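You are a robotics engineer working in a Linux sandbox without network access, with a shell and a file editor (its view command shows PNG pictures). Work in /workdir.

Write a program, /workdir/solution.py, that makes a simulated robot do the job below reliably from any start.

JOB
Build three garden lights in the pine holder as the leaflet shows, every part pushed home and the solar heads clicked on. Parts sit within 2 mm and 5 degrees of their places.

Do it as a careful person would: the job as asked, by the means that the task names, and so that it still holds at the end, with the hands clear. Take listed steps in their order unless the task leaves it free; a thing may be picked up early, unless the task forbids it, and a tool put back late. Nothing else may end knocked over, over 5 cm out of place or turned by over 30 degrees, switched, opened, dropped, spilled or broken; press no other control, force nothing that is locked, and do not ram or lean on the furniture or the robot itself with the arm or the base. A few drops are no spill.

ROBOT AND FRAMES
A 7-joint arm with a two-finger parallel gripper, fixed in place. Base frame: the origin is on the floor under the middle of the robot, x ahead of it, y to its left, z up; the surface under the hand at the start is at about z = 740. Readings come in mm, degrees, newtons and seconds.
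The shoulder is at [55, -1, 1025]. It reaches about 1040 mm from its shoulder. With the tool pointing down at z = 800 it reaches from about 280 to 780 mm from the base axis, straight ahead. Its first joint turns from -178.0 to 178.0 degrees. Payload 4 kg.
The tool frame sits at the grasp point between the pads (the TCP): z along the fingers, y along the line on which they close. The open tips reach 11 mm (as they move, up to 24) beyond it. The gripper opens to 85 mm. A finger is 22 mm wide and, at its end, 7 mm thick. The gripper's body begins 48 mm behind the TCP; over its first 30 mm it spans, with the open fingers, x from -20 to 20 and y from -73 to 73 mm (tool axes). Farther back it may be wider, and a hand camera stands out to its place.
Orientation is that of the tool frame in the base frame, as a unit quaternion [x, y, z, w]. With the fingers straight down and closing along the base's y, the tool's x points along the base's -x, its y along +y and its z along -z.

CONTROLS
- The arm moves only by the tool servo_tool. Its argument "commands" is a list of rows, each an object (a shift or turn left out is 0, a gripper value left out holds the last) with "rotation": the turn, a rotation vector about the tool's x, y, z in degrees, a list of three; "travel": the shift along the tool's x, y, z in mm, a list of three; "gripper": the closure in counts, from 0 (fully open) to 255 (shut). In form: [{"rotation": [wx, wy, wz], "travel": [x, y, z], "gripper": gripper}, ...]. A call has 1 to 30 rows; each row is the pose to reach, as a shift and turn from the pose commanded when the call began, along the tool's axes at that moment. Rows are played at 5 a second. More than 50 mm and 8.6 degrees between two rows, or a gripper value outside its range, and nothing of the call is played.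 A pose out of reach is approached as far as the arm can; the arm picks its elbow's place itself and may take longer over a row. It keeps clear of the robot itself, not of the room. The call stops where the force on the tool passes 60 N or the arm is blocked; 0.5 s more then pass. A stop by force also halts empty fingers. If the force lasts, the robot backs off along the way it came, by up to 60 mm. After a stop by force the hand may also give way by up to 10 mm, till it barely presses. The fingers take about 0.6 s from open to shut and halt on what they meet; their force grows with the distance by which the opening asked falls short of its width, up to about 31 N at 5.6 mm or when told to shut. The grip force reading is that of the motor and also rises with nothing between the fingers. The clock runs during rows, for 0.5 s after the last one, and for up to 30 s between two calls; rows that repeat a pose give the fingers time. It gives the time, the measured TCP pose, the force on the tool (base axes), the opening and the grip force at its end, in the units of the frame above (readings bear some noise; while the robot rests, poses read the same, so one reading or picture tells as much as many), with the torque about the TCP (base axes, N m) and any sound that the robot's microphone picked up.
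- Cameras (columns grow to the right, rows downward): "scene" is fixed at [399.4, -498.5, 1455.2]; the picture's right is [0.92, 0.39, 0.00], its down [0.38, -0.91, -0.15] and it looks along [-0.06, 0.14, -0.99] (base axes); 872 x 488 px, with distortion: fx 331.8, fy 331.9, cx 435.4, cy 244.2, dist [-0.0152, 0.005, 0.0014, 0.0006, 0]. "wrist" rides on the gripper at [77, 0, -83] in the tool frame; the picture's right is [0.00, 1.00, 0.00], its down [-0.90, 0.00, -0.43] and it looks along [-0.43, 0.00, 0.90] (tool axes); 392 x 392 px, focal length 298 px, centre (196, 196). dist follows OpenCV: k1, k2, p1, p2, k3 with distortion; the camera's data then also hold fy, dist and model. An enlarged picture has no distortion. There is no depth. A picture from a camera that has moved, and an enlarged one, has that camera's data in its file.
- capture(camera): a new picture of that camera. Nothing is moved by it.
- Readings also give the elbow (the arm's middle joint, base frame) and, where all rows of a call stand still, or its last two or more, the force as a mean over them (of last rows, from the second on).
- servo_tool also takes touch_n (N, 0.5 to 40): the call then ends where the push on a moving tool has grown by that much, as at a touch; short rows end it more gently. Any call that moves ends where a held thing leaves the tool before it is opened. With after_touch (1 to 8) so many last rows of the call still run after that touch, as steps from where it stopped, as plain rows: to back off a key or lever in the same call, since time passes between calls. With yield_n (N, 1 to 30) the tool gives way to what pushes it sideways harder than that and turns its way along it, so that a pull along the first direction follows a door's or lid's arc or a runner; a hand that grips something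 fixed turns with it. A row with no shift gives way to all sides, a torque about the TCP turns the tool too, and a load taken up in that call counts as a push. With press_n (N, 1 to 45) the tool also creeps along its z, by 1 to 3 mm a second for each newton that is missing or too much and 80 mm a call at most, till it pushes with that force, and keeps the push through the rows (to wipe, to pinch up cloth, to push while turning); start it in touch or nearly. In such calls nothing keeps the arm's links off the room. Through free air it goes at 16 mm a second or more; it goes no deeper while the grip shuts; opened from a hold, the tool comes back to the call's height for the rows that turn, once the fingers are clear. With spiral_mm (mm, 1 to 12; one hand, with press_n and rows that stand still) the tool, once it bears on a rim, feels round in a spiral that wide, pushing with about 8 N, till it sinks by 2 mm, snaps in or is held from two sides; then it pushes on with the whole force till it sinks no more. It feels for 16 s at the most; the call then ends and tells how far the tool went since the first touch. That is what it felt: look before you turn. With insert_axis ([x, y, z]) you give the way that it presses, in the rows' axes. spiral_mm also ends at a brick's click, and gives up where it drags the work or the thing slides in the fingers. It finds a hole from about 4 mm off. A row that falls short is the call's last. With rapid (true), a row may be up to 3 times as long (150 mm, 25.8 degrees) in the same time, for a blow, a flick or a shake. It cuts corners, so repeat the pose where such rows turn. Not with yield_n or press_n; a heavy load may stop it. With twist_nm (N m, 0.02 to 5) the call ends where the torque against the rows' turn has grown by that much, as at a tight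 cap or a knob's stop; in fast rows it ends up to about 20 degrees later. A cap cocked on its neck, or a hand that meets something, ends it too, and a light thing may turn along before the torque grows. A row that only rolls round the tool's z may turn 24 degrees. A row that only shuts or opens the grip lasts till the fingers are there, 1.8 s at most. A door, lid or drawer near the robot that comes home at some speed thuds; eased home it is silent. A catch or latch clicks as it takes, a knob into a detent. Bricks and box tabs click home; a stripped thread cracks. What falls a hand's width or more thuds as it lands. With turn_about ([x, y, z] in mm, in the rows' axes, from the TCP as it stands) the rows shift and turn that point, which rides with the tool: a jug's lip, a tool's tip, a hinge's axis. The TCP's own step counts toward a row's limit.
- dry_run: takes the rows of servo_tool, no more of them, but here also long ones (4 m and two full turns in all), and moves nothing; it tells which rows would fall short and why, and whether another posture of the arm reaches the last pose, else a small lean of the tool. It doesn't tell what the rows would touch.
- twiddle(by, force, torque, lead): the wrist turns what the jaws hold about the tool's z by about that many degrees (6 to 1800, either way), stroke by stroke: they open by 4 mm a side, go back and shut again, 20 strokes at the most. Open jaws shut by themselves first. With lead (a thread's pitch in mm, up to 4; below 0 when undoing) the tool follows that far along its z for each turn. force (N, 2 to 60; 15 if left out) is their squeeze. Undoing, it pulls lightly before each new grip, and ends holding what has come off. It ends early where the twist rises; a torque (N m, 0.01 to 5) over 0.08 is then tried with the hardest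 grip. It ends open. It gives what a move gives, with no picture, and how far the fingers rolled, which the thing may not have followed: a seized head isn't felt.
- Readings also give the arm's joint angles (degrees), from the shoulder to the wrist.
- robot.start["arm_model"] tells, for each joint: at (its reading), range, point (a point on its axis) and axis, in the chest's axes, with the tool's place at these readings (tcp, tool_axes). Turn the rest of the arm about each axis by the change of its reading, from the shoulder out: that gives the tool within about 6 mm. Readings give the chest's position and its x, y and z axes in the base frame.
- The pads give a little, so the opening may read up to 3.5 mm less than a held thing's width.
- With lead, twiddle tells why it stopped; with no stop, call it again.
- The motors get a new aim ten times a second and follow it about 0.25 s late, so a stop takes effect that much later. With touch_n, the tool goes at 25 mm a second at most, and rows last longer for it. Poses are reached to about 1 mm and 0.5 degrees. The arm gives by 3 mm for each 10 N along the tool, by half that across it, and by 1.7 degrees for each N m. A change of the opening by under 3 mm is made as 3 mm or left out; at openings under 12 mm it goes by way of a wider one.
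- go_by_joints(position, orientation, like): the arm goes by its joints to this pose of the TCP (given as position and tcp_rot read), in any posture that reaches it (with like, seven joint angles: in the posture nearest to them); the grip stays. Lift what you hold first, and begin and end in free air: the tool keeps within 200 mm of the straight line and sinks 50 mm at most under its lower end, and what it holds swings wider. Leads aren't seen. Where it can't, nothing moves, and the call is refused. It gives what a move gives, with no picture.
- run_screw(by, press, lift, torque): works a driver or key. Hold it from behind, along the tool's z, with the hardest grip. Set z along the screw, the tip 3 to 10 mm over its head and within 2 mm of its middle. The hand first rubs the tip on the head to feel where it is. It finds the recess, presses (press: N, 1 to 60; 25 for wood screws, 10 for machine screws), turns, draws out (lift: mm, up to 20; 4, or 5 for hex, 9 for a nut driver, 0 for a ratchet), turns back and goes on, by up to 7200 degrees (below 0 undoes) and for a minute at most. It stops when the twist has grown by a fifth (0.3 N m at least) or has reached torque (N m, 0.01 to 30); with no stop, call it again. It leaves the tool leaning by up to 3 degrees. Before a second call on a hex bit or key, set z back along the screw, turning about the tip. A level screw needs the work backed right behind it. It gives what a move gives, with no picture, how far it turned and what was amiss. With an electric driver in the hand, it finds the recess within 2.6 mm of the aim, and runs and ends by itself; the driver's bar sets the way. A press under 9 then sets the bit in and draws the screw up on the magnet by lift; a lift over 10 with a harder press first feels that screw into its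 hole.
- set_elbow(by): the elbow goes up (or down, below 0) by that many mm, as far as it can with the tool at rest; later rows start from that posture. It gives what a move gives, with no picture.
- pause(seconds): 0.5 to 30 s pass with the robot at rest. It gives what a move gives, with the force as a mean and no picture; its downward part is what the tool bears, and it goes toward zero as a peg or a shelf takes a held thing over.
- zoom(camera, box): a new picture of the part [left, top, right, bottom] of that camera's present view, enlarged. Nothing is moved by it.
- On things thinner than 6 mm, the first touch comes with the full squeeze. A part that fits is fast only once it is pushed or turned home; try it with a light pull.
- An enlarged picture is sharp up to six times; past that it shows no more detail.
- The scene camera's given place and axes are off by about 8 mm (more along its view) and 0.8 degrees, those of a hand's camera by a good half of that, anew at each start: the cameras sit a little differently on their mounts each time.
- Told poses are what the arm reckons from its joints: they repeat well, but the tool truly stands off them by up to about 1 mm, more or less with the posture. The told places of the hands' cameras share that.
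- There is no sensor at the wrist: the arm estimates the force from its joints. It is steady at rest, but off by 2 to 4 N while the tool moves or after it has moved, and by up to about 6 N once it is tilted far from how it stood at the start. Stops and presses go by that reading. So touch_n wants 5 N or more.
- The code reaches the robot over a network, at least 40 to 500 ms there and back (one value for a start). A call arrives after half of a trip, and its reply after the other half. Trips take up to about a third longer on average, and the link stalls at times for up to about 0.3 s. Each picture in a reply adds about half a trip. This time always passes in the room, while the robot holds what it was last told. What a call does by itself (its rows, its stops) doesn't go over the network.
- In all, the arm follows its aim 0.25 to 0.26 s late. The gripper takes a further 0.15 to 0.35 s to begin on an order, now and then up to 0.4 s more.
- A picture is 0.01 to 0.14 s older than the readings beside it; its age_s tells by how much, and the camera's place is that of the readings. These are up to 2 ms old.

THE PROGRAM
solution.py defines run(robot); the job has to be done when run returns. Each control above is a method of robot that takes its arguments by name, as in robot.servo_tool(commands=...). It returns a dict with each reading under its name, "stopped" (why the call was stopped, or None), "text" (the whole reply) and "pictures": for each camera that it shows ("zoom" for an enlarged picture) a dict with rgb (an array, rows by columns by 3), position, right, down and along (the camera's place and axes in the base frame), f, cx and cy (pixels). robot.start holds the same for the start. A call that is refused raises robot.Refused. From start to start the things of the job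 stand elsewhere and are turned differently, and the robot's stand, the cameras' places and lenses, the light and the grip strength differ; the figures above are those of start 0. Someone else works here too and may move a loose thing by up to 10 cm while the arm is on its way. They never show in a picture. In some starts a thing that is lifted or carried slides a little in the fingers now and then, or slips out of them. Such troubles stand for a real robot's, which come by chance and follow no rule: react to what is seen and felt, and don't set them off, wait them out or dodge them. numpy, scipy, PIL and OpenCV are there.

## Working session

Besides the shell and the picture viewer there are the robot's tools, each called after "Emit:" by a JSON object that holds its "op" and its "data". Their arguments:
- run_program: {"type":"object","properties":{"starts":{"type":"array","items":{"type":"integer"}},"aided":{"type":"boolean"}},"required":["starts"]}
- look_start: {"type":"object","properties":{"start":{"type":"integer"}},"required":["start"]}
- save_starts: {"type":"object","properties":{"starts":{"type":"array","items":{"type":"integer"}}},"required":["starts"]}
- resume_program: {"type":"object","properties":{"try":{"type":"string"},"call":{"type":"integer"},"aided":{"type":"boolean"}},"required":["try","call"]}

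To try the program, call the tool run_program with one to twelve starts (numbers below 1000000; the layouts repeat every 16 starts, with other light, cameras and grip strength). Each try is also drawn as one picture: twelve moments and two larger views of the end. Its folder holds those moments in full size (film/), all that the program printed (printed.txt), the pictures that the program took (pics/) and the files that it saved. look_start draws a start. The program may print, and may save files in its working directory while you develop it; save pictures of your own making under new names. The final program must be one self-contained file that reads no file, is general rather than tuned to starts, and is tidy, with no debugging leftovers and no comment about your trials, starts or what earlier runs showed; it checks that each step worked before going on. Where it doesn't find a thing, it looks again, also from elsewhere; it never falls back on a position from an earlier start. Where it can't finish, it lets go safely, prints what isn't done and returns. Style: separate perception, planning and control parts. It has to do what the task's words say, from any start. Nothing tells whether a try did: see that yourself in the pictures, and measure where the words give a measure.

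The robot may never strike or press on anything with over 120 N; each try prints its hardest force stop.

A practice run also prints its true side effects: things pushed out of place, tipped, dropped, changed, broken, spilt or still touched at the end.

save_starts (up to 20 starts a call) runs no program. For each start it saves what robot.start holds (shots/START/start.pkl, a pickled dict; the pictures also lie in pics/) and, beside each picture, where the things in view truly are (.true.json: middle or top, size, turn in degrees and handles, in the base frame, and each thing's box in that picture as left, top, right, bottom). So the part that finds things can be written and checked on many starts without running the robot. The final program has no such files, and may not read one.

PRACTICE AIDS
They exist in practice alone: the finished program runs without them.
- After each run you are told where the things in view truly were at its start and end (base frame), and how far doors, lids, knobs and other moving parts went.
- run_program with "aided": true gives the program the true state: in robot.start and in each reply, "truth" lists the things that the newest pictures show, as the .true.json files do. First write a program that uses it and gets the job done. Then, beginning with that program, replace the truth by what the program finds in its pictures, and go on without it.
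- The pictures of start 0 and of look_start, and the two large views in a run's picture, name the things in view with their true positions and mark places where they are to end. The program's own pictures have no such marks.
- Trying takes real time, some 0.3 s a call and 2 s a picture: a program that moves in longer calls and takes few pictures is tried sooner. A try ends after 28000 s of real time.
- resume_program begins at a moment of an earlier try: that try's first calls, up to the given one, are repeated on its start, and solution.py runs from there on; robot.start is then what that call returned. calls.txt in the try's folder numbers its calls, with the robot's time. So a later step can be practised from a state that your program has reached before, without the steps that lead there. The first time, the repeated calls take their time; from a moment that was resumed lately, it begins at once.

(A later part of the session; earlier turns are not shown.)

```bash
cd /workdir; ls; ls dev dev/src runs; cat dev/build.sh; cat dev/rec.py; cat solution.py
```

```text
dev
pics
runs
shots
solution.py
start0
dev:
__pycache__
build.sh
cal0.npy
cal0.py
core.py
ex.py
geo.py
kin.py
mont.py
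rec.py
sl.sh
src

dev/src:
a_geometry.py
b_perception.py
c_planning.py
d_control.py

runs:
002_start0
003_start0
004_start0
005_start0
006_start0
007_start0
008_start3
009_start10
009_start14
009_start15
009_start4
009_start8
cd /workdir/dev; cat src/*.py > core.py; python3 -c "import core"
"""dev proxy: logs calls, keeps pictures with truth"""
import pickle,time,numpy as np,cv2
class Rec:
    def __init__(s,robot):
        s.r=robot;s.start=robot.start;s.Refused=robot.Refused;s.f=open('log.txt','w');s.n=0;s.last=robot.start;s.pf=open('pics.pkl','wb');s.t0=time.time();s.truth=robot.start.get('truth');s.tag=''
    def say(s,*a): print(*a,file=s.f,flush=True)
    def __getattr__(s,name):
        def call(**k):
            s.n+=1
            kk={a:(len(b) if a=='commands' else np.round(b,2).tolist() if isinstance(b,(list,float)) else b) for a,b in k.items()}
            try: r=getattr(s.r,name)(**k)
            except s.r.Refused as e: s.say(f'#{s.n}',name,kk,'REFUSED',e);raise
            if 'position' in r:
                s.last=r
                ex={a:b for a,b in r.items() if a not in('text','truth','pictures','elbow','chest position','chest axes',"joints allow a turn about the tool's z of",'time_s','position','tcp_rot','ft_force','mean force','moment','opening','gripper_force','joint angles','stopped') and not a.startswith('stopped in')}
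                s.say(f'#{s.n}',name[:6],*[f'{a[:5]}={b}' for a,b in kk.items() if a not in('position','orientation','like')],'t',r['time_s'],r['position'],'F',r['ft_force'],'o',r['opening'],'g',r['gripper_force'],'q',[int(round(x)) for x in r['joint angles']],(r['stopped'] or '')[:60],ex or '')
            for cam,c in r.get('pictures',{}).items():
                s.truth=r.get('truth')
                d=dict(c);d['rgb']=cv2.imencode('.png',c['rgb'])[1];d.update(n=s.n,cam=cam,tag=s.tag,truth=r.get('truth'),read={a:s.last[a] for a in('position','tcp_rot','opening','joint angles')})
                pickle.dump(d,s.pf);s.pf.flush()
            return r
        return call
def load(run):
    L=[]
    with open(f'/workdir/runs/{run}/pics.pkl','rb') as f:
        while True:
            try: d=pickle.load(f)
            except EOFError: return L
            d['rgb']=cv2.imdecode(d['rgb'],1);L.append(d)
import sys; sys.path.insert(0,'/workdir/dev')
from core import *
from rec import Rec
def back(c,uv,z):
    R=np.array([c['right'],c['down'],c['along']]).T
    d=np.c_[(uv+.5-[c['cx'],c['cy']])/c['f'],np.ones(len(uv))]@R.T
    return c['position']+d*((z-c['position'][2])/d[:,2:])
def run(robot):
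    robot=Rec(robot);K=Kinematics(robot.start);arm=Arm(robot)
    c=robot.start['pictures']['scene'];im=cv2.blur(c['rgb'].astype(np.float32),(5,5))+8
    v,u=np.nonzero((np.log(im[...,2]/im[...,0])>.15)&(np.log(im[...,2]/im[...,0])<.6))
    P=back(c,np.c_[u,v],740)-K.shoulder;P=P[np.hypot(P[:,0],P[:,1])<900]
    lo,hi=np.percentile(np.degrees(np.arctan2(P[:,1],P[:,0])),[.5,99.5]);robot.say(lo,hi)
    def sp(az,r=520,z=1170,l=27): return Pose(np.r_[(K.shoulder+r*heading(az))[:2],z],tool_axes(az,l))
    az0=bearing(arm.pose.p-K.shoulder);h=sp(az0,450,1120,10)
    arm.swing(h,K.joints(h))
    O=Obstacles([],[]);B=Body(K,85)
    def go(p):
        arm.follow(plan_route(arm.pose,p,B,O));arm.settle()
    H=[]
    for az in np.linspace(lo+12,hi-12,5):
        go(sp(az));robot.tag='survey';c=robot.capture(camera='wrist')['pictures']['wrist']
        im=c['rgb'].astype(float)+8;wood=(np.log(im[...,2]/im[...,0])<-.35)&(im[...,0]>130)
        lab,n=ndimage.label(ndimage.binary_fill_holes(wood)&~wood)
        H+=[back(c,np.array([ndimage.center_of_mass(lab==k)[::-1]]),815)[0] for k in range(1,n+1) if 60<(lab==k).sum()<200]
        robot.tag='tile'
        for b in ([0,0,196,196],[196,0,392,196],[0,196,196,392],[196,196,392,392]): robot.zoom(camera='wrist',box=b)
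    T=[(abs(norm(a-b)-220)+norm((a+b)/2-m),a,b) for a,b in combinations(H,2) for m in H]
    e,a,b=min(T,key=lambda t:t[0]);m=(a+b)/2;robot.say('holder',e,m,bearing(a-b))
    az=bearing(m-K.shoulder);robot.tag='cal'
    for yaw,lean,d in ((-150,-10,300),(-90,0,260),(-45,15,380),(0,25,260),(0,0,300),(45,15,380),(90,0,260),(150,-10,300)):
        R=tool_axes(az+yaw,lean);p=Pose(m-R@(CAMERA_IN_TOOL+d*CAMERA_AXIS_IN_TOOL),R)
        if K.joints(p) is None: robot.say('no',yaw);continue
        go(p);robot.capture(camera='wrist')
    arm.raise_elbow()
```

```bash
cd /workdir/dev; cat src/a_geometry.py
```

```text
"""Build three solar garden lights in the pine holder, step by step as the leaflet shows.

Lengths are in mm, angles in degrees and forces in newtons. Places are in the base frame
unless a name or a docstring says otherwise.
"""
from dataclasses import dataclass, replace
from functools import lru_cache
from itertools import combinations, product
from math import acos, atan2, cos, degrees, hypot, radians, sin, sqrt

import cv2
import numpy as np
from numpy.linalg import norm
from scipy import ndimage
from scipy.optimize import least_squares
from scipy.spatial.transform import Rotation

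# ======================================================================================
# Geometry: frames, the parts and the hand
# ======================================================================================

X, Y, UP = np.eye(3)
TABLE_Z = 740.0
HOLDER_SIZE = (290.0, 60.0, 75.0)
HOLDER_TOP = TABLE_Z + HOLDER_SIZE[2]
HOLE_PITCH = 110.0
BOARD_HEIGHT = 12.0
DISH_BLOCK_HEIGHT = 22.0
CRADLE_HEIGHT = 33.0
LEAFLET_WIDTH, LEAFLET_HEIGHT, LEAFLET_LEAN = 420.0, 297.0, 27.0
FULL_OPENING = 85.3
PAD_HALF_WIDTH = 11.0
CAMERA_IN_TOOL = np.array([77.0, 0.0, -83.0])
CAMERA_AXIS_IN_TOOL = np.array([-0.43, 0.0, 0.903])


def unit(vector):
    return vector / np.maximum(norm(vector, axis=-1, keepdims=True), 1e-12)


def wrap(angle, period=360.0):
    return (angle + period / 2) % period - period / 2


def heading(angle):
    return np.array([cos(radians(angle)), sin(radians(angle)), 0.0])


def bearing(vector):
    return degrees(atan2(vector[1], vector[0]))


def angle_between(a, b):
    return degrees(atan2(norm(np.cross(a, b)), a @ b))


def rot_z(angle):
    c, s = cos(radians(angle)), sin(radians(angle))
    return np.array([[c, -s, 0.0], [s, c, 0.0], [0.0, 0.0, 1.0]])


def rot_y(angle):
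    c, s = cos(radians(angle)), sin(radians(angle))
    return np.array([[c, 0.0, s], [0.0, 1.0, 0.0], [-s, 0.0, c]])


def rotation(vector):
    return cv2.Rodrigues(np.radians(np.asarray(vector, float)))[0]


def rotation_vector(matrix):
    return Rotation.from_matrix(matrix).as_rotvec(degrees=True)


def frame_along(axis):
    """An orthonormal frame whose z is the axis and whose y is level."""
    y = np.cross(UP, axis)
    y = unit(y) if norm(y) > 1e-6 else Y
    return np.column_stack([np.cross(y, axis), y, axis])


def tool_axes(yaw, lean=0.0):
    """Fingers down with the camera's side towards yaw, then leant that way by lean."""
    return rot_z(yaw) @ np.diag([1.0, -1.0, -1.0]) @ rot_y(lean)


@dataclass(frozen=True, eq=False)
class Pose:
    p: np.ndarray
    R: np.ndarray

    def moved(self, shift):
        return Pose(self.p + shift, self.R)

    def apply(self, points):
        return points @ self.R.T + self.p

    def inverse(self):
        return Pose(-self.p @ self.R, self.R.T)

    def step_to(self, other):
        """The shift and the turn to another pose, along this pose's axes."""
        return (other.p - self.p) @ self.R, rotation_vector(self.R.T @ other.R)

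    def towards(self, other, share):
        shift, turn = self.step_to(other)
        return Pose(self.apply(share * shift), self.R @ rotation(share * turn))

    def is_near(self, other, distance, angle):
        shift, turn = self.step_to(other)
        return norm(shift) <= distance and norm(turn) <= angle


def subdivide(poses, distance, angle):
    """The path through the poses in steps no longer than given, without its first pose."""
    path = []
    for a, b in zip(poses, poses[1:]):
        shift, turn = a.step_to(b)
        count = int(max(norm(shift) / distance, norm(turn) / angle)) + 1
        path += [a.towards(b, (i + 1) / count) for i in range(count)]
    return path


@dataclass(frozen=True, eq=False)
class Shape:
    """A round part. Heights run up from its foot as it stands in the finished light.

    An edge's contrast is 1 if it is brighter outside, -1 if inside and 0 if either may be.
    """
    name: str
    profile: tuple          # (radius, height, contrast or None for an edge too faint to use)
    rims: tuple = ()        # (radius, height, contrast) of circles on the end faces
    clear: bool = False
    slack: float = 0.4      # how far its true outline may lie off that of the profile
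    grip_height: float = 0.0
    grip_width: float = 0.0
    seat: float = 0.0       # height of the foot over the holder's top, when home
    overlap: float = 0.0    # travel from meeting the part beneath to home
    tight: float = 0.0      # the last stretch of that travel, which needs a push

    @property
    def length(self):
        return self.profile[-1][1]

    @property
    def radius(self):
        return max(point[0] for point in self.profile)


def dome(radius, height, sign):
    """The profile of a dark half ball, upwards; it bulges up if sign is 1, down if -1."""
    angles = sorted(sign * radians(angle) for angle in (0, 20, 40, 60, 80, 89))
    return tuple((radius * cos(a), height + radius * sin(a), 1) for a in angles)


HOLE = Shape("hole", ((9.0, -1.0, None), (9.0, 0.0, None)), rims=((9.0, 0.0, 1),))
SPIKE = Shape(
    "ground spike",
    ((0.8, 0, 1), (8, 32, 1), (8, 68, 1), (11.5, 68, 1), (11.5, 73, 1), (9, 73, 1))
    + dome(9, 86, 1),
    slack=0.8, grip_height=70.5, grip_width=23.0, seat=-68.0, overlap=68.0)
STEM = Shape(
    "steel stem", ((11, 0, 0), (11, 100, 0)),
    rims=((10, 0, 1), (11, 0, 0), (10, 100, 1), (11, 100, 0)),
    grip_height=86.0, grip_width=22.0, seat=5.0, overlap=22.0, tight=10.0)
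REFLECTOR = Shape(
    "reflector base",
    dome(9, 9, -1) + ((9, 22, 1), (11, 22, 1), (24, 31, 1), (24, 43, 1), (19.5, 43, 1),
                      (19.5, 53, 1), (15, 53, 0), (1, 74, 0)),
    rims=((15, 53, -1),),
    grip_height=37.0, grip_width=48.0, seat=83.0, overlap=22.0, tight=10.0)
LENS = Shape(
    "ribbed lens", ((22.2, 0, 0), (22.2, 10, 0), (26, 38, 0), (26, 43.5, 0), (25, 45, None)),
    rims=((22.7, 45, 0), (26, 43.5, 0)), clear=True,
    grip_height=38.0, grip_width=52.0, seat=126.0, overlap=10.0, tight=5.0)
HEAD = Shape(
    "solar head", ((29.5, 0, 0), (29.5, 18, 0), (28, 20, 0)), rims=((25, 20, 1),),
    grip_height=11.0, grip_width=59.0, seat=165.0, overlap=6.0, tight=1.2)
STEPS = (SPIKE, STEM, REFLECTOR, LENS, HEAD)


@dataclass(frozen=True, eq=False)
class Part:
    shape: Shape
    foot: np.ndarray
    axis: np.ndarray

    def at(self, height):
        return self.foot + height * self.axis

    @property
    def middle(self):
        return self.at(self.shape.length / 2)

    @property
    def top(self):
        return self.at(self.shape.length)

    def moved(self, shift):
        return replace(self, foot=self.foot + shift)

    def carried_by(self, pose):
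        return Part(self.shape, pose.apply(self.foot), pose.R @ self.axis)

    def rings(self, count=12):
        """Points round each circle of the profile, as an array [circle, point, xyz]."""
        spokes = np.array([heading(360 * i / count) for i in range(count)])
        spokes = spokes @ frame_along(self.axis).T
        return np.array([self.at(h) + r * spokes for r, h, _ in self.shape.profile])


@dataclass(frozen=True, eq=False)
class Box:
    pose: Pose
    half: np.ndarray

    def corners(self):
        return self.pose.apply(np.array(list(product((-1, 1), repeat=3))) * self.half)


def tip_reach(opening):
    """How far the fingertips stand beyond the TCP at an opening."""
    return min(24.0, sqrt(57.15 ** 2 - (opening / 2 - 5) ** 2) - 32.3)


@lru_cache(maxsize=None)
def hand_spheres(opening):
    """Rows of x, y, z, radius in the tool frame that cover the hand up to the wrist."""
    gap, tip = opening / 2, tip_reach(opening)
    side = [(x, gap + share * thickness, tip - back, 0)
            for back, thickness in ((0, 7), (13, 9), (26, 12), (38, 15))
            for x in (-PAD_HALF_WIDTH, 0, PAD_HALF_WIDTH) for share in (0, 1)]
    for x in (-7, 7):
        side += [(x, gap + 14, tip - 50, 13), (x, gap / 2 + 38, tip / 2 - 52, 13),
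                 (x, 54 + gap / 7, -62, 14), (x, 28, -60, 14)]
    side += [(0, 22, -88, 30), (52, 6, -108, 14), (70, 10, -98, 16), (86, 10, -90, 16),
             (-44, 8, -90, 15), (-44, 8, -108, 15), (54, 12, -160, 20), (54, 32, -160, 20)]
    middle = [(0, 0, -72, 24)] + [(0, 0, -z, 40) for z in range(100, 200, 25)]
    middle += [(0, 0, -z, 48) for z in range(205, 320, 35)]
    return np.array(side + [(x, -y, z, r) for x, y, z, r in side] + middle, float)
```

```bash
cd /workdir/dev; cat src/b_perception.py
```

```text
# ======================================================================================
# Perception: pictures, outlines, calibration and finding things
# ======================================================================================

class View:
    """A picture with its camera. mount is the camera's shift and turn off its told place."""

    def __init__(self, picture, mount=np.zeros(6)):
        self.picture = picture
        self.rgb = picture["rgb"]
        axes = np.column_stack([picture[name] for name in ("right", "down", "along")])
        left, _, right = np.linalg.svd(axes)
        told = Pose(np.array(picture["position"], float), left @ right)
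        self.pose = Pose(told.apply(mount[:3]), told.R @ rotation(mount[3:]))
        self.focal = picture["f"]
        self.centre = np.array([picture["cx"], picture["cy"]]) - 0.5
        self.size = np.array(self.rgb.shape[1::-1])

    def project(self, points):
        local = (points - self.pose.p) @ self.pose.R
        return local[..., :2] / np.maximum(local[..., 2:], 5.0) * self.focal + self.centre

    def scale(self, points):
        """Pixels per millimetre at the points."""
        return self.focal / np.maximum((points - self.pose.p) @ self.pose.R[:, 2], 5.0)

    def on_level(self, pixels, z):
        rays = (pixels - self.centre) / self.focal @ self.pose.R[:, :2].T + self.pose.R[:, 2]
        return self.pose.p + rays * (z - self.pose.p[2]) / np.minimum(rays[..., 2:], -0.02)

    def shows(self, pixels, margin=0.0):
        return np.all((pixels >= margin) & (pixels <= self.size - 1 - margin), axis=-1)

    def lookup(self, image, pixels):
        index = np.clip(np.rint(pixels).astype(int), 0, self.size - 1)
        return image[index[..., 1], index[..., 0]]

    def cover(self, lumps, grow=0):
        """The pixels that the convex hulls of some point sets cover."""
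        mask = np.zeros(self.rgb.shape[:2], np.uint8)
        for points in lumps:
            hull = cv2.convexHull(np.rint(self.project(points)).astype(np.int32))
            cv2.fillConvexPoly(mask, hull, 1)
        return grown(mask, grow)


def disc(radius):
    return cv2.getStructuringElement(cv2.MORPH_ELLIPSE, (2 * int(radius) + 1,) * 2)


def grown(mask, radius):
    return cv2.dilate(mask.astype(np.uint8), disc(radius)) > 0


def shrunk(mask, radius):
    return ~grown(~mask, radius)


def pixels_of(mask):
    return np.argwhere(mask)[:, ::-1].astype(float)


def blobs(mask, least):
    """The pixels of each connected patch that has at least so many."""
    count, labels, stats, _ = cv2.connectedComponentsWithStats(mask.astype(np.uint8))
    return [pixels_of(labels == i) for i in range(1, count) if stats[i, cv2.CC_STAT_AREA] >= least]


def part_lumps(part):
    rings = part.rings(20)
    return list(np.concatenate([rings[:-1], rings[1:]], axis=1))


def finger_lumps(pose, opening):
    gap, tip = opening / 2, tip_reach(opening)
    sections = ((12, gap, gap + 8, tip), (13, gap, gap + 20, tip - 38),
                (20, gap, gap + 32, tip - 42), (20, 12, 72, -55))
    lumps = []
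    for side in (-1, 1):
        rings = [[(sx * x, side * y, z) for sx in (-1, 1) for y in (inner, outer)]
                 for x, inner, outer, z in sections]
        lumps += [pose.apply(np.array(a + b)) for a, b in zip(rings, rings[1:])]
    return lumps


# ---- Fitting a part's outline to a picture --------------------------------------------

@dataclass(frozen=True, eq=False)
class Outline:
    points: np.ndarray      # on the part's visible edges
    normals: np.ndarray     # outwards, square to the edge and to the line of sight
    contrast: np.ndarray

    def select(self, keep):
        return Outline(self.points[keep], self.normals[keep], self.contrast[keep])

    def in_picture(self, view):
        pixels = view.project(self.points)
        along = np.cross(self.normals, unit(self.points - view.pose.p))
        along = unit(view.project(self.points + 0.1 * along) - pixels)
        across = view.project(self.points + 0.1 * self.normals) - pixels
        return pixels, unit(across - along * np.sum(across * along, axis=1, keepdims=True))


def edge_samples(shape, eye_radius, eye_height, spacing=2.5):
    """Rows of radius, height, angle, radial and upward run (0 on circles), contrast, is-rim."""
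    corners = np.array([(0, shape.profile[0][1])] + [point[:2] for point in shape.profile]
                       + [(0, shape.length)], float)
    runs = np.diff(corners, axis=0)
    sideways = runs[:, 1] * eye_radius
    ahead = -runs[:, 1] * corners[:-1, 0] - runs[:, 0] * (eye_height - corners[:-1, 1])

    def circle(radius):
        return np.linspace(0, 2 * np.pi, max(12, int(2 * np.pi * radius / spacing)), False)

    rows = []
    for i, (radius, height, contrast) in enumerate(shape.profile):
        if contrast is None:
            continue
        if runs[i, 0] * runs[i + 1, 1] > runs[i, 1] * runs[i + 1, 0]:
            angles = circle(radius)
            facing = np.outer(np.cos(angles), sideways[i:i + 2]) + ahead[i:i + 2]
            rows += [(radius, height, a, 0, 0, contrast, 0) for a in angles[facing.prod(1) < 0]]
        if abs(ahead[i + 1]) < abs(sideways[i + 1]):
            angle = acos(-ahead[i + 1] / sideways[i + 1])
            count = int(norm(runs[i + 1]) / spacing) + 1
            rows += [(*(corners[i + 1] + (k + 0.5) / count * runs[i + 1]), side * angle,
                      *runs[i + 1], contrast, 0) for k in range(count) for side in (-1, 1)]
    for radius, height, contrast in shape.rims:
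        rows += [(radius, height, a, 0, 0, contrast, 1) for a in circle(radius)]
    return np.array(rows, float)


def outline(part, eye):
    """The silhouette of a part and the rims that are seen from the eye."""
    shape, offset = part.shape, eye - part.foot
    eye_height = offset @ part.axis
    across = unit(np.cross(part.axis, offset + 1e-3 * X))
    frame = np.column_stack([np.cross(across, part.axis), across, part.axis])
    eye = offset @ frame
    radius, height, angle, run, rise, contrast, is_rim = edge_samples(shape, eye[0], eye_height).T
    spokes = np.column_stack([np.cos(angle), np.sin(angle), np.zeros_like(angle)])
    points = spokes * radius[:, None] + np.outer(height, UP)
    tangents = np.where(rise[:, None] > 0, spokes * run[:, None] + np.outer(rise, UP),
                        np.cross(UP, spokes))
    sight = unit(points - eye)
    normals = unit(np.cross(tangents, sight))
    normals *= np.where(np.sum(normals * spokes, axis=1) < 0, -1, 1)[:, None]

    depths = np.arange(-60.5, 61, 1.5)
    probes = points[:, None] + depths[:, None] * sight[:, None]
    radii, heights = np.array([point[:2] for point in shape.profile], float).T
    girth = np.minimum(*(np.interp(probes[..., 2] + slack, heights, radii, 0, 0)
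                         for slack in (-0.2, 0.2)))
    inside = np.hypot(probes[..., 0], probes[..., 1]) < girth - 0.3
    hidden = inside[:, depths < 0].any(axis=1) & (not shape.clear)
    seen = np.where(is_rim > 0, ~hidden, ~inside.any(axis=1))
    return Outline(points @ frame.T + part.foot, normals @ frame.T, contrast).select(seen)


def edge_strength(slopes, contrast):
    """How well colour slopes [..., rgb] across an edge suit its expected contrast."""
    return np.where(contrast == 0, np.sqrt(np.mean(slopes ** 2, axis=-1)),
                    contrast * slopes.mean(axis=-1))


@dataclass(frozen=True, eq=False)
class Freedom:
    """How far a part may be shifted along and turned about the axes of a frame."""
    shift: tuple
    turn: tuple
    frame: np.ndarray = None

    @property
    def axes(self):
        return np.eye(3) if self.frame is None else self.frame


@dataclass(frozen=True, eq=False)
class Match:
    part: Part
    quality: float          # the share of the outline that lies on edges of the picture


class Matcher:
    """Fits outlines to one picture. Hidden pixels and points under a height are left out."""
    FAINT = 0.12            # the weakest slope that counts, in root grey levels per mm
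    LEAST_POINTS = 12

    def __init__(self, view, near, hidden=None, above=0.0):
        self.view, self.hidden, self.above = view, hidden, above
        self.scale = float(view.scale(near))
        tones = np.sqrt(view.rgb.astype(np.float32) + 4)
        self.fine = cv2.GaussianBlur(view.rgb.astype(np.float32), (0, 0),
                                     max(0.7, 0.2 * self.scale))
        coarse = cv2.GaussianBlur(tones, (0, 0), max(0.8, 0.55 * self.scale))
        self.slopes = np.stack(np.gradient(coarse * self.scale, axis=(1, 0)), axis=2)

    def visible(self, part):
        edges = outline(part, self.view.pose.p)
        edges = edges.select(edges.points[:, 2] > self.above)
        pixels = self.view.project(edges.points)
        keep = self.view.shows(pixels, 3)
        if self.hidden is not None:
            keep &= ~self.view.lookup(self.hidden, pixels)
        return edges.select(keep), max(keep.sum(), 0.6 * len(keep), self.LEAST_POINTS)

    def search(self, part, first, second):
        """The best match among all sums of a shift from each of two lists."""
        edges, count = self.visible(part)
        if len(edges.points) < self.LEAST_POINTS:
            return Match(part, 0.0)
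        edges, count = edges.select(slice(None, None, 2)), count / 2
        _, across = edges.in_picture(self.view)
        shifts = (first[:, None] + second).reshape(-1, 3)
        slopes = self.view.lookup(self.slopes, self.view.project(edges.points + shifts[:, None]))
        u, v = across.astype(np.float32).T[..., None]
        square = edge_strength(slopes[:, :, 0] * u + slopes[:, :, 1] * v, edges.contrast)
        askew = np.abs(slopes[:, :, 1] * u - slopes[:, :, 0] * v).mean(axis=-1)
        votes = np.maximum(square - 1.5 * askew, 0) / (np.abs(square) + self.FAINT)
        scores = votes.sum(axis=1) / count
        return Match(part.moved(shifts[scores.argmax()]), float(scores.max()))

    def offsets(self, edges, window):
        """How far outside each outline point its edge lies in the picture, and how sure it is."""
        pixels, across = edges.in_picture(self.view)
        reach = max(2.5, window * self.scale)
        steps = np.arange(-int(2 * reach) - 2, int(2 * reach) + 3) / 2
        grid = (pixels[:, None] + steps[:, None] * across[:, None]).astype(np.float32)
        colours = cv2.remap(self.fine, grid, None, cv2.INTER_CUBIC,
                            borderMode=cv2.BORDER_REPLICATE)
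        level = 2 * np.sqrt(colours.mean(axis=(1, 2), keepdims=True) + 4)
        slopes = (colours[:, 2:] - colours[:, :-2]) * self.scale / level
        strength = edge_strength(slopes, edges.contrast[:, None])
        before, middle, after = strength[:, :-2], strength[:, 1:-1], strength[:, 2:]
        peaks = np.where((middle >= before) & (middle > after), np.maximum(middle, 0), 0)
        steps = steps[2:-2]
        best = np.arange(len(pixels)), (np.sqrt(peaks) * np.exp(-(steps / reach) ** 2)).argmax(1)
        bend = np.minimum(before[best] - 2 * middle[best] + after[best], -1e-9)
        found = steps[best[1]] + np.clip(0.25 * (before[best] - after[best]) / bend, -0.5, 0.5)
        per_mm = np.sum((self.view.project(edges.points + edges.normals) - pixels) * across, 1)
        return found / per_mm, np.clip(peaks[best] / self.FAINT - 0.5, 0, 1)

    def refine(self, part, freedom):
        """Draw the outline onto the edges next to it."""
        stiffness = 0.6 / np.array([*freedom.shift, *freedom.turn])
        total, quality, axes = np.zeros(6), 0.0, freedom.axes
        for window in (2.5, 2.0, 1.5, 1.0, 1.0, 0.7, 0.7):
            edges, count = self.visible(part)
            if len(edges.points) < self.LEAST_POINTS:
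                return Match(part, 0.0)
            offsets, sureness = self.offsets(edges, window)
            pivot = part.at(part.shape.grip_height)
            levers = np.radians(np.cross(edges.points - pivot, edges.normals))
            effect = np.hstack([edges.normals @ axes, levers @ axes])
            step = np.zeros(6)
            for _ in range(3):
                weights = sureness / (1 + ((offsets - effect @ step) / (0.3 * window)) ** 2)
                step = np.linalg.solve((effect.T * weights) @ effect + np.diag(stiffness ** 2),
                                       (effect.T * weights) @ offsets - stiffness ** 2 * total)
            total += step
            turn = rotation(axes @ step[3:])
            part = part.moved(-pivot).carried_by(Pose(pivot + axes @ step[:3], turn))
            close = np.abs(offsets - effect @ step) < part.shape.slack + 0.3 / self.scale
            quality = float(np.sum(sureness * close) / count)
        return Match(part, quality)

    def fit(self, guesses, first, second, freedom):
        """Search from every guess and refine the best two."""
        rough = sorted((self.search(guess, first, second) for guess in guesses),
                       key=lambda match: -match.quality)
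        return max((self.refine(match.part, freedom) for match in rough[:2]),
                   key=lambda match: match.quality)


def span(direction, reach, step=1.0):
    return np.outer(np.arange(-int(reach / step), int(reach / step) + 1) * step, direction)


def stripe_direction(view, head):
    """The direction of the stripes on a solar head's panel."""
    frame = frame_along(head.axis)
    grid = np.stack(np.meshgrid(*[np.arange(-22, 22, 0.2)] * 2), axis=-1)
    pixels = view.project(head.top + grid @ frame[:, :2].T).astype(np.float32)
    face = cv2.remap(np.sqrt(view.rgb.mean(axis=2, dtype=np.float32)), pixels, None,
                     cv2.INTER_LINEAR, borderMode=cv2.BORDER_REPLICATE)
    down, right = np.gradient(cv2.GaussianBlur(face, (0, 0), 2.5))
    weight, angle, radius = np.hypot(down, right), np.arctan2(down, right), norm(grid, axis=-1)
    square = np.angle(np.sum((weight ** 2 * np.exp(4j * angle))[radius < 21]), deg=True) / 4
    rough = np.angle(np.sum((weight * np.exp(2j * angle))[radius < 13]), deg=True) / 2
    return frame @ heading(rough + wrap(square - rough, 90.0) + 90)


# ---- Colours and furniture ------------------------------------------------------------

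class Colours:
    """Sorts the pixels of a wide picture into blue table, wood and other things on the table."""

    def __init__(self, view):
        rgb = cv2.GaussianBlur(view.rgb.astype(np.float32), (0, 0), 1.0) + 6
        blueness, light = np.log(rgb[..., 2] / rgb[..., 0]), rgb.mean(axis=2)
        bluish = (blueness > 0.14) & (light > 60)
        if bluish.mean() < 0.02:
            bluish = blueness >= np.percentile(blueness, 98)
        tint = blueness - np.median(blueness[bluish])
        self.light = light / np.median(light[bluish])
        self.table = (np.abs(tint) < 0.11) & (self.light > 0.4) & (blueness > 0.08)
        self.wood = (tint < -0.68) & (self.light > 0.33)
        hull = np.zeros(light.shape, np.uint8)
        patches = blobs(shrunk(self.table, 2), 0.004 * light.size)
        if patches:
            cv2.fillConvexPoly(hull, cv2.convexHull(np.vstack(patches).astype(np.int32)), 1)
        self.within = hull > 0
        self.other = self.within & ~self.table & ~self.wood


def table_bearings(view, shoulder):
    """The bearings from the shoulder between which the blue table lies, or None."""
    patches = blobs(shrunk(Colours(view).table, 2), 1500)
    if not patches:
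        return None
    points = view.on_level(np.vstack(patches), TABLE_Z) - shoulder
    points = points[norm(points[:, :2], axis=1) < 900]
    if len(points) < 500:
        return None
    return np.percentile(np.degrees(np.arctan2(points[:, 1], points[:, 0])), [0.5, 99.5])


def holes_in(view):
    """The places of dark round holes in wood, taken to be at the holder's height."""
    colours = Colours(view)
    wood = colours.wood & (colours.light > 0.6)
    freedom = Freedom((10, 10, 0.01), (0.01,) * 3)
    holes = []
    for pixels in blobs(ndimage.binary_fill_holes(wood) & ~wood, 25):
        place = view.on_level(pixels.mean(axis=0), HOLDER_TOP)
        if 100 < len(pixels) / view.scale(place) ** 2 < 400:
            match = Matcher(view, place).refine(Part(HOLE, place, UP), freedom)
            if match.quality > 0.75:
                holes.append(match.part.foot)
    return holes


def find_holder(views):
    """The three holes of the holder, evenly spaced on a line, or None."""
    places = [hole for view in views for hole in holes_in(view)]
    rows = [(abs(norm(a - b) - 2 * HOLE_PITCH) + norm((a + b) / 2 - middle), (a, middle, b))
            for a, b in combinations(places, 2) for middle in places]
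    error, row = min(rows, key=lambda entry: entry[0], default=(np.inf, None))
    return np.array(row) if error < 10 else None


def standing_box(middle, yaw, size):
    return Box(Pose(np.array([*middle[:2], TABLE_Z + size[2] / 2]), rot_z(yaw)), np.array(size) / 2)


def find_leaflet(views, shoulder):
    """The standing leaflet as boxes for its sheet and its prop, found by its foot line."""
    border = []
    for view in views:
        colours = Colours(view)
        paper = shrunk(grown(colours.other & (colours.light > 0.8), 2), 2)
        paper &= grown(shrunk(paper, 9), 20)
        border.append(view.on_level(pixels_of(paper & grown(colours.table, 2)), TABLE_Z))
    points = np.vstack(border) - shoulder
    if len(points) < 200:
        return []
    lines = []
    for yaw in bearing(np.median(points, axis=0)) + np.arange(-60, 60, 0.5):
        votes, bins = np.histogram(points @ heading(yaw), np.arange(400, 1200, 4.0))
        votes = votes[1:] + votes[:-1]
        lines.append((votes.max(), yaw, bins[votes.argmax() + 1]))
    votes, yaw, distance = max(lines)
    if votes < 200:
        return []
    back, along = heading(yaw), heading(yaw + 90)
    places = np.sort(points[np.abs(points @ back - distance) < 6] @ along)
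    first = np.argmax(np.searchsorted(places, places + LEAFLET_WIDTH) - np.arange(len(places)))
    foot = shoulder + distance * back + (places[first] + LEAFLET_WIDTH / 2) * along
    foot[2] = TABLE_Z
    slope = rot_z(yaw) @ rot_y(LEAFLET_LEAN)
    half = np.array([4, LEAFLET_WIDTH / 2 + 8, LEAFLET_HEIGHT / 2 + 4])
    return [Box(Pose(foot + slope[:, 2] * LEAFLET_HEIGHT / 2, slope), half),
            standing_box(foot + 135 * back, yaw, (130, LEAFLET_WIDTH + 16, 120))]


def find_trays(views, furniture):
    """The low wooden things, the parts board and the dish block, as boxes."""
    cell, extent = 4.0, 1100
    grid = np.stack(np.meshgrid(*[np.arange(-extent, extent, cell)] * 2, [TABLE_Z + 16]), -1)
    grid = grid[:, :, 0]
    wooden, seen = np.zeros((2,) + grid.shape[:2])
    for view, fingers in views:
        colours, pixels = Colours(view), view.project(grid)
        free = ~view.cover([box.corners() for box in furniture] + fingers, 3)
        shown = view.shows(pixels) & view.lookup(free, pixels)
        seen += shown
        wooden += shown & view.lookup(colours.wood & colours.within, pixels)
    trays = []
    for cells in blobs(grown(shrunk(grown(wooden > 0.5 * seen, 1), 3), 2), 250):
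        middle, size, yaw = cv2.minAreaRect((cells * cell - extent).astype(np.float32))
        height = BOARD_HEIGHT if min(size) > 100 else DISH_BLOCK_HEIGHT
        trays.append(standing_box(middle, yaw, (size[0] + cell, size[1] + cell, height)))
    return trays


# ---- Calibrating the hand camera ------------------------------------------------------

def pad_outline(pose, opening, eye):
    """The edges of the fingertips that stand out against the background."""
    gap, tip = opening / 2, tip_reach(opening)
    points, normals = [], []
    for side in (-1, 1):
        front, rear = (np.array([x, side * gap, tip]) for x in (PAD_HALF_WIDTH, -PAD_HALF_WIDTH))
        inner = pose.apply(np.array([0, side * (gap + 4), tip - 15]))
        for a, b in ((front + 6 * side * Y, front), (front, rear), (rear, rear - 30 * UP)):
            line = pose.apply(a + np.outer(np.linspace(0.2, 0.8, 8), b - a))
            normal = unit(np.cross(line[-1] - line[0], line[0] - eye))
            points += list(line)
            normals += [normal * np.sign(normal @ (line[0] - inner))] * len(line)
    return Outline(np.array(points), np.array(normals), np.zeros(len(points)))


def calibrate(shots, holes):
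    """The camera's mount and the holes, from pictures of the holder with the fingers open.

    A shot is a picture with the tool's pose. The holes, seen from many sides, give the
    camera's turn; the fingertips, which are the same in every picture, give its place.
    """
    sightings = []
    for picture, _ in shots:
        view = View(picture)
        for place in holes_in(view):
            gaps = norm(holes - place, axis=1)
            if gaps.min() < 25:
                sightings.append((picture, gaps.argmin(), view.project(place)))
    if len(sightings) < 10:
        return None

    def row(values):
        return values[6:9] + np.outer([-1, 0, 1], HOLE_PITCH * heading(values[9]))

    def misses(values, pad_pixels=None):
        gaps = [(View(picture, values[:6]).project(row(values)[index]) - pixel) / 0.4
                for picture, index, pixel in sightings]
        gaps += [values[:3] / 5, values[3:6] / 0.5, [(values[8] - HOLDER_TOP) / 1.0]]
        if pad_pixels is not None:
            shifts = View(steady, values[:6]).project(pads.points) - pad_pixels
            gaps.append(np.sum(shifts * across, axis=1) * sureness / 0.6)
        return np.concatenate(gaps)

    values = np.array([0.0] * 6 + [*holes.mean(axis=0), bearing(holes[2] - holes[0])])
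    values = least_squares(misses, values, loss="soft_l1").x
    steady = dict(shots[0][0], position=CAMERA_IN_TOOL, right=Y,
                  down=np.cross(CAMERA_AXIS_IN_TOOL, Y), along=CAMERA_AXIS_IN_TOOL,
                  rgb=np.median([picture["rgb"] for picture, _ in shots], axis=0))
    for window in (3.0, 1.5, 0.8):
        view = View(steady, values[:6])
        pads = pad_outline(Pose(np.zeros(3), np.eye(3)), FULL_OPENING, view.pose.p)
        offsets, sureness = Matcher(view, np.zeros(3)).offsets(pads, window)
        across = pads.in_picture(view)[1]
        found = view.project(pads.points + offsets[:, None] * pads.normals)
        values = least_squares(misses, values, loss="soft_l1", args=(found,)).x
    return values[:6], row(values)
```

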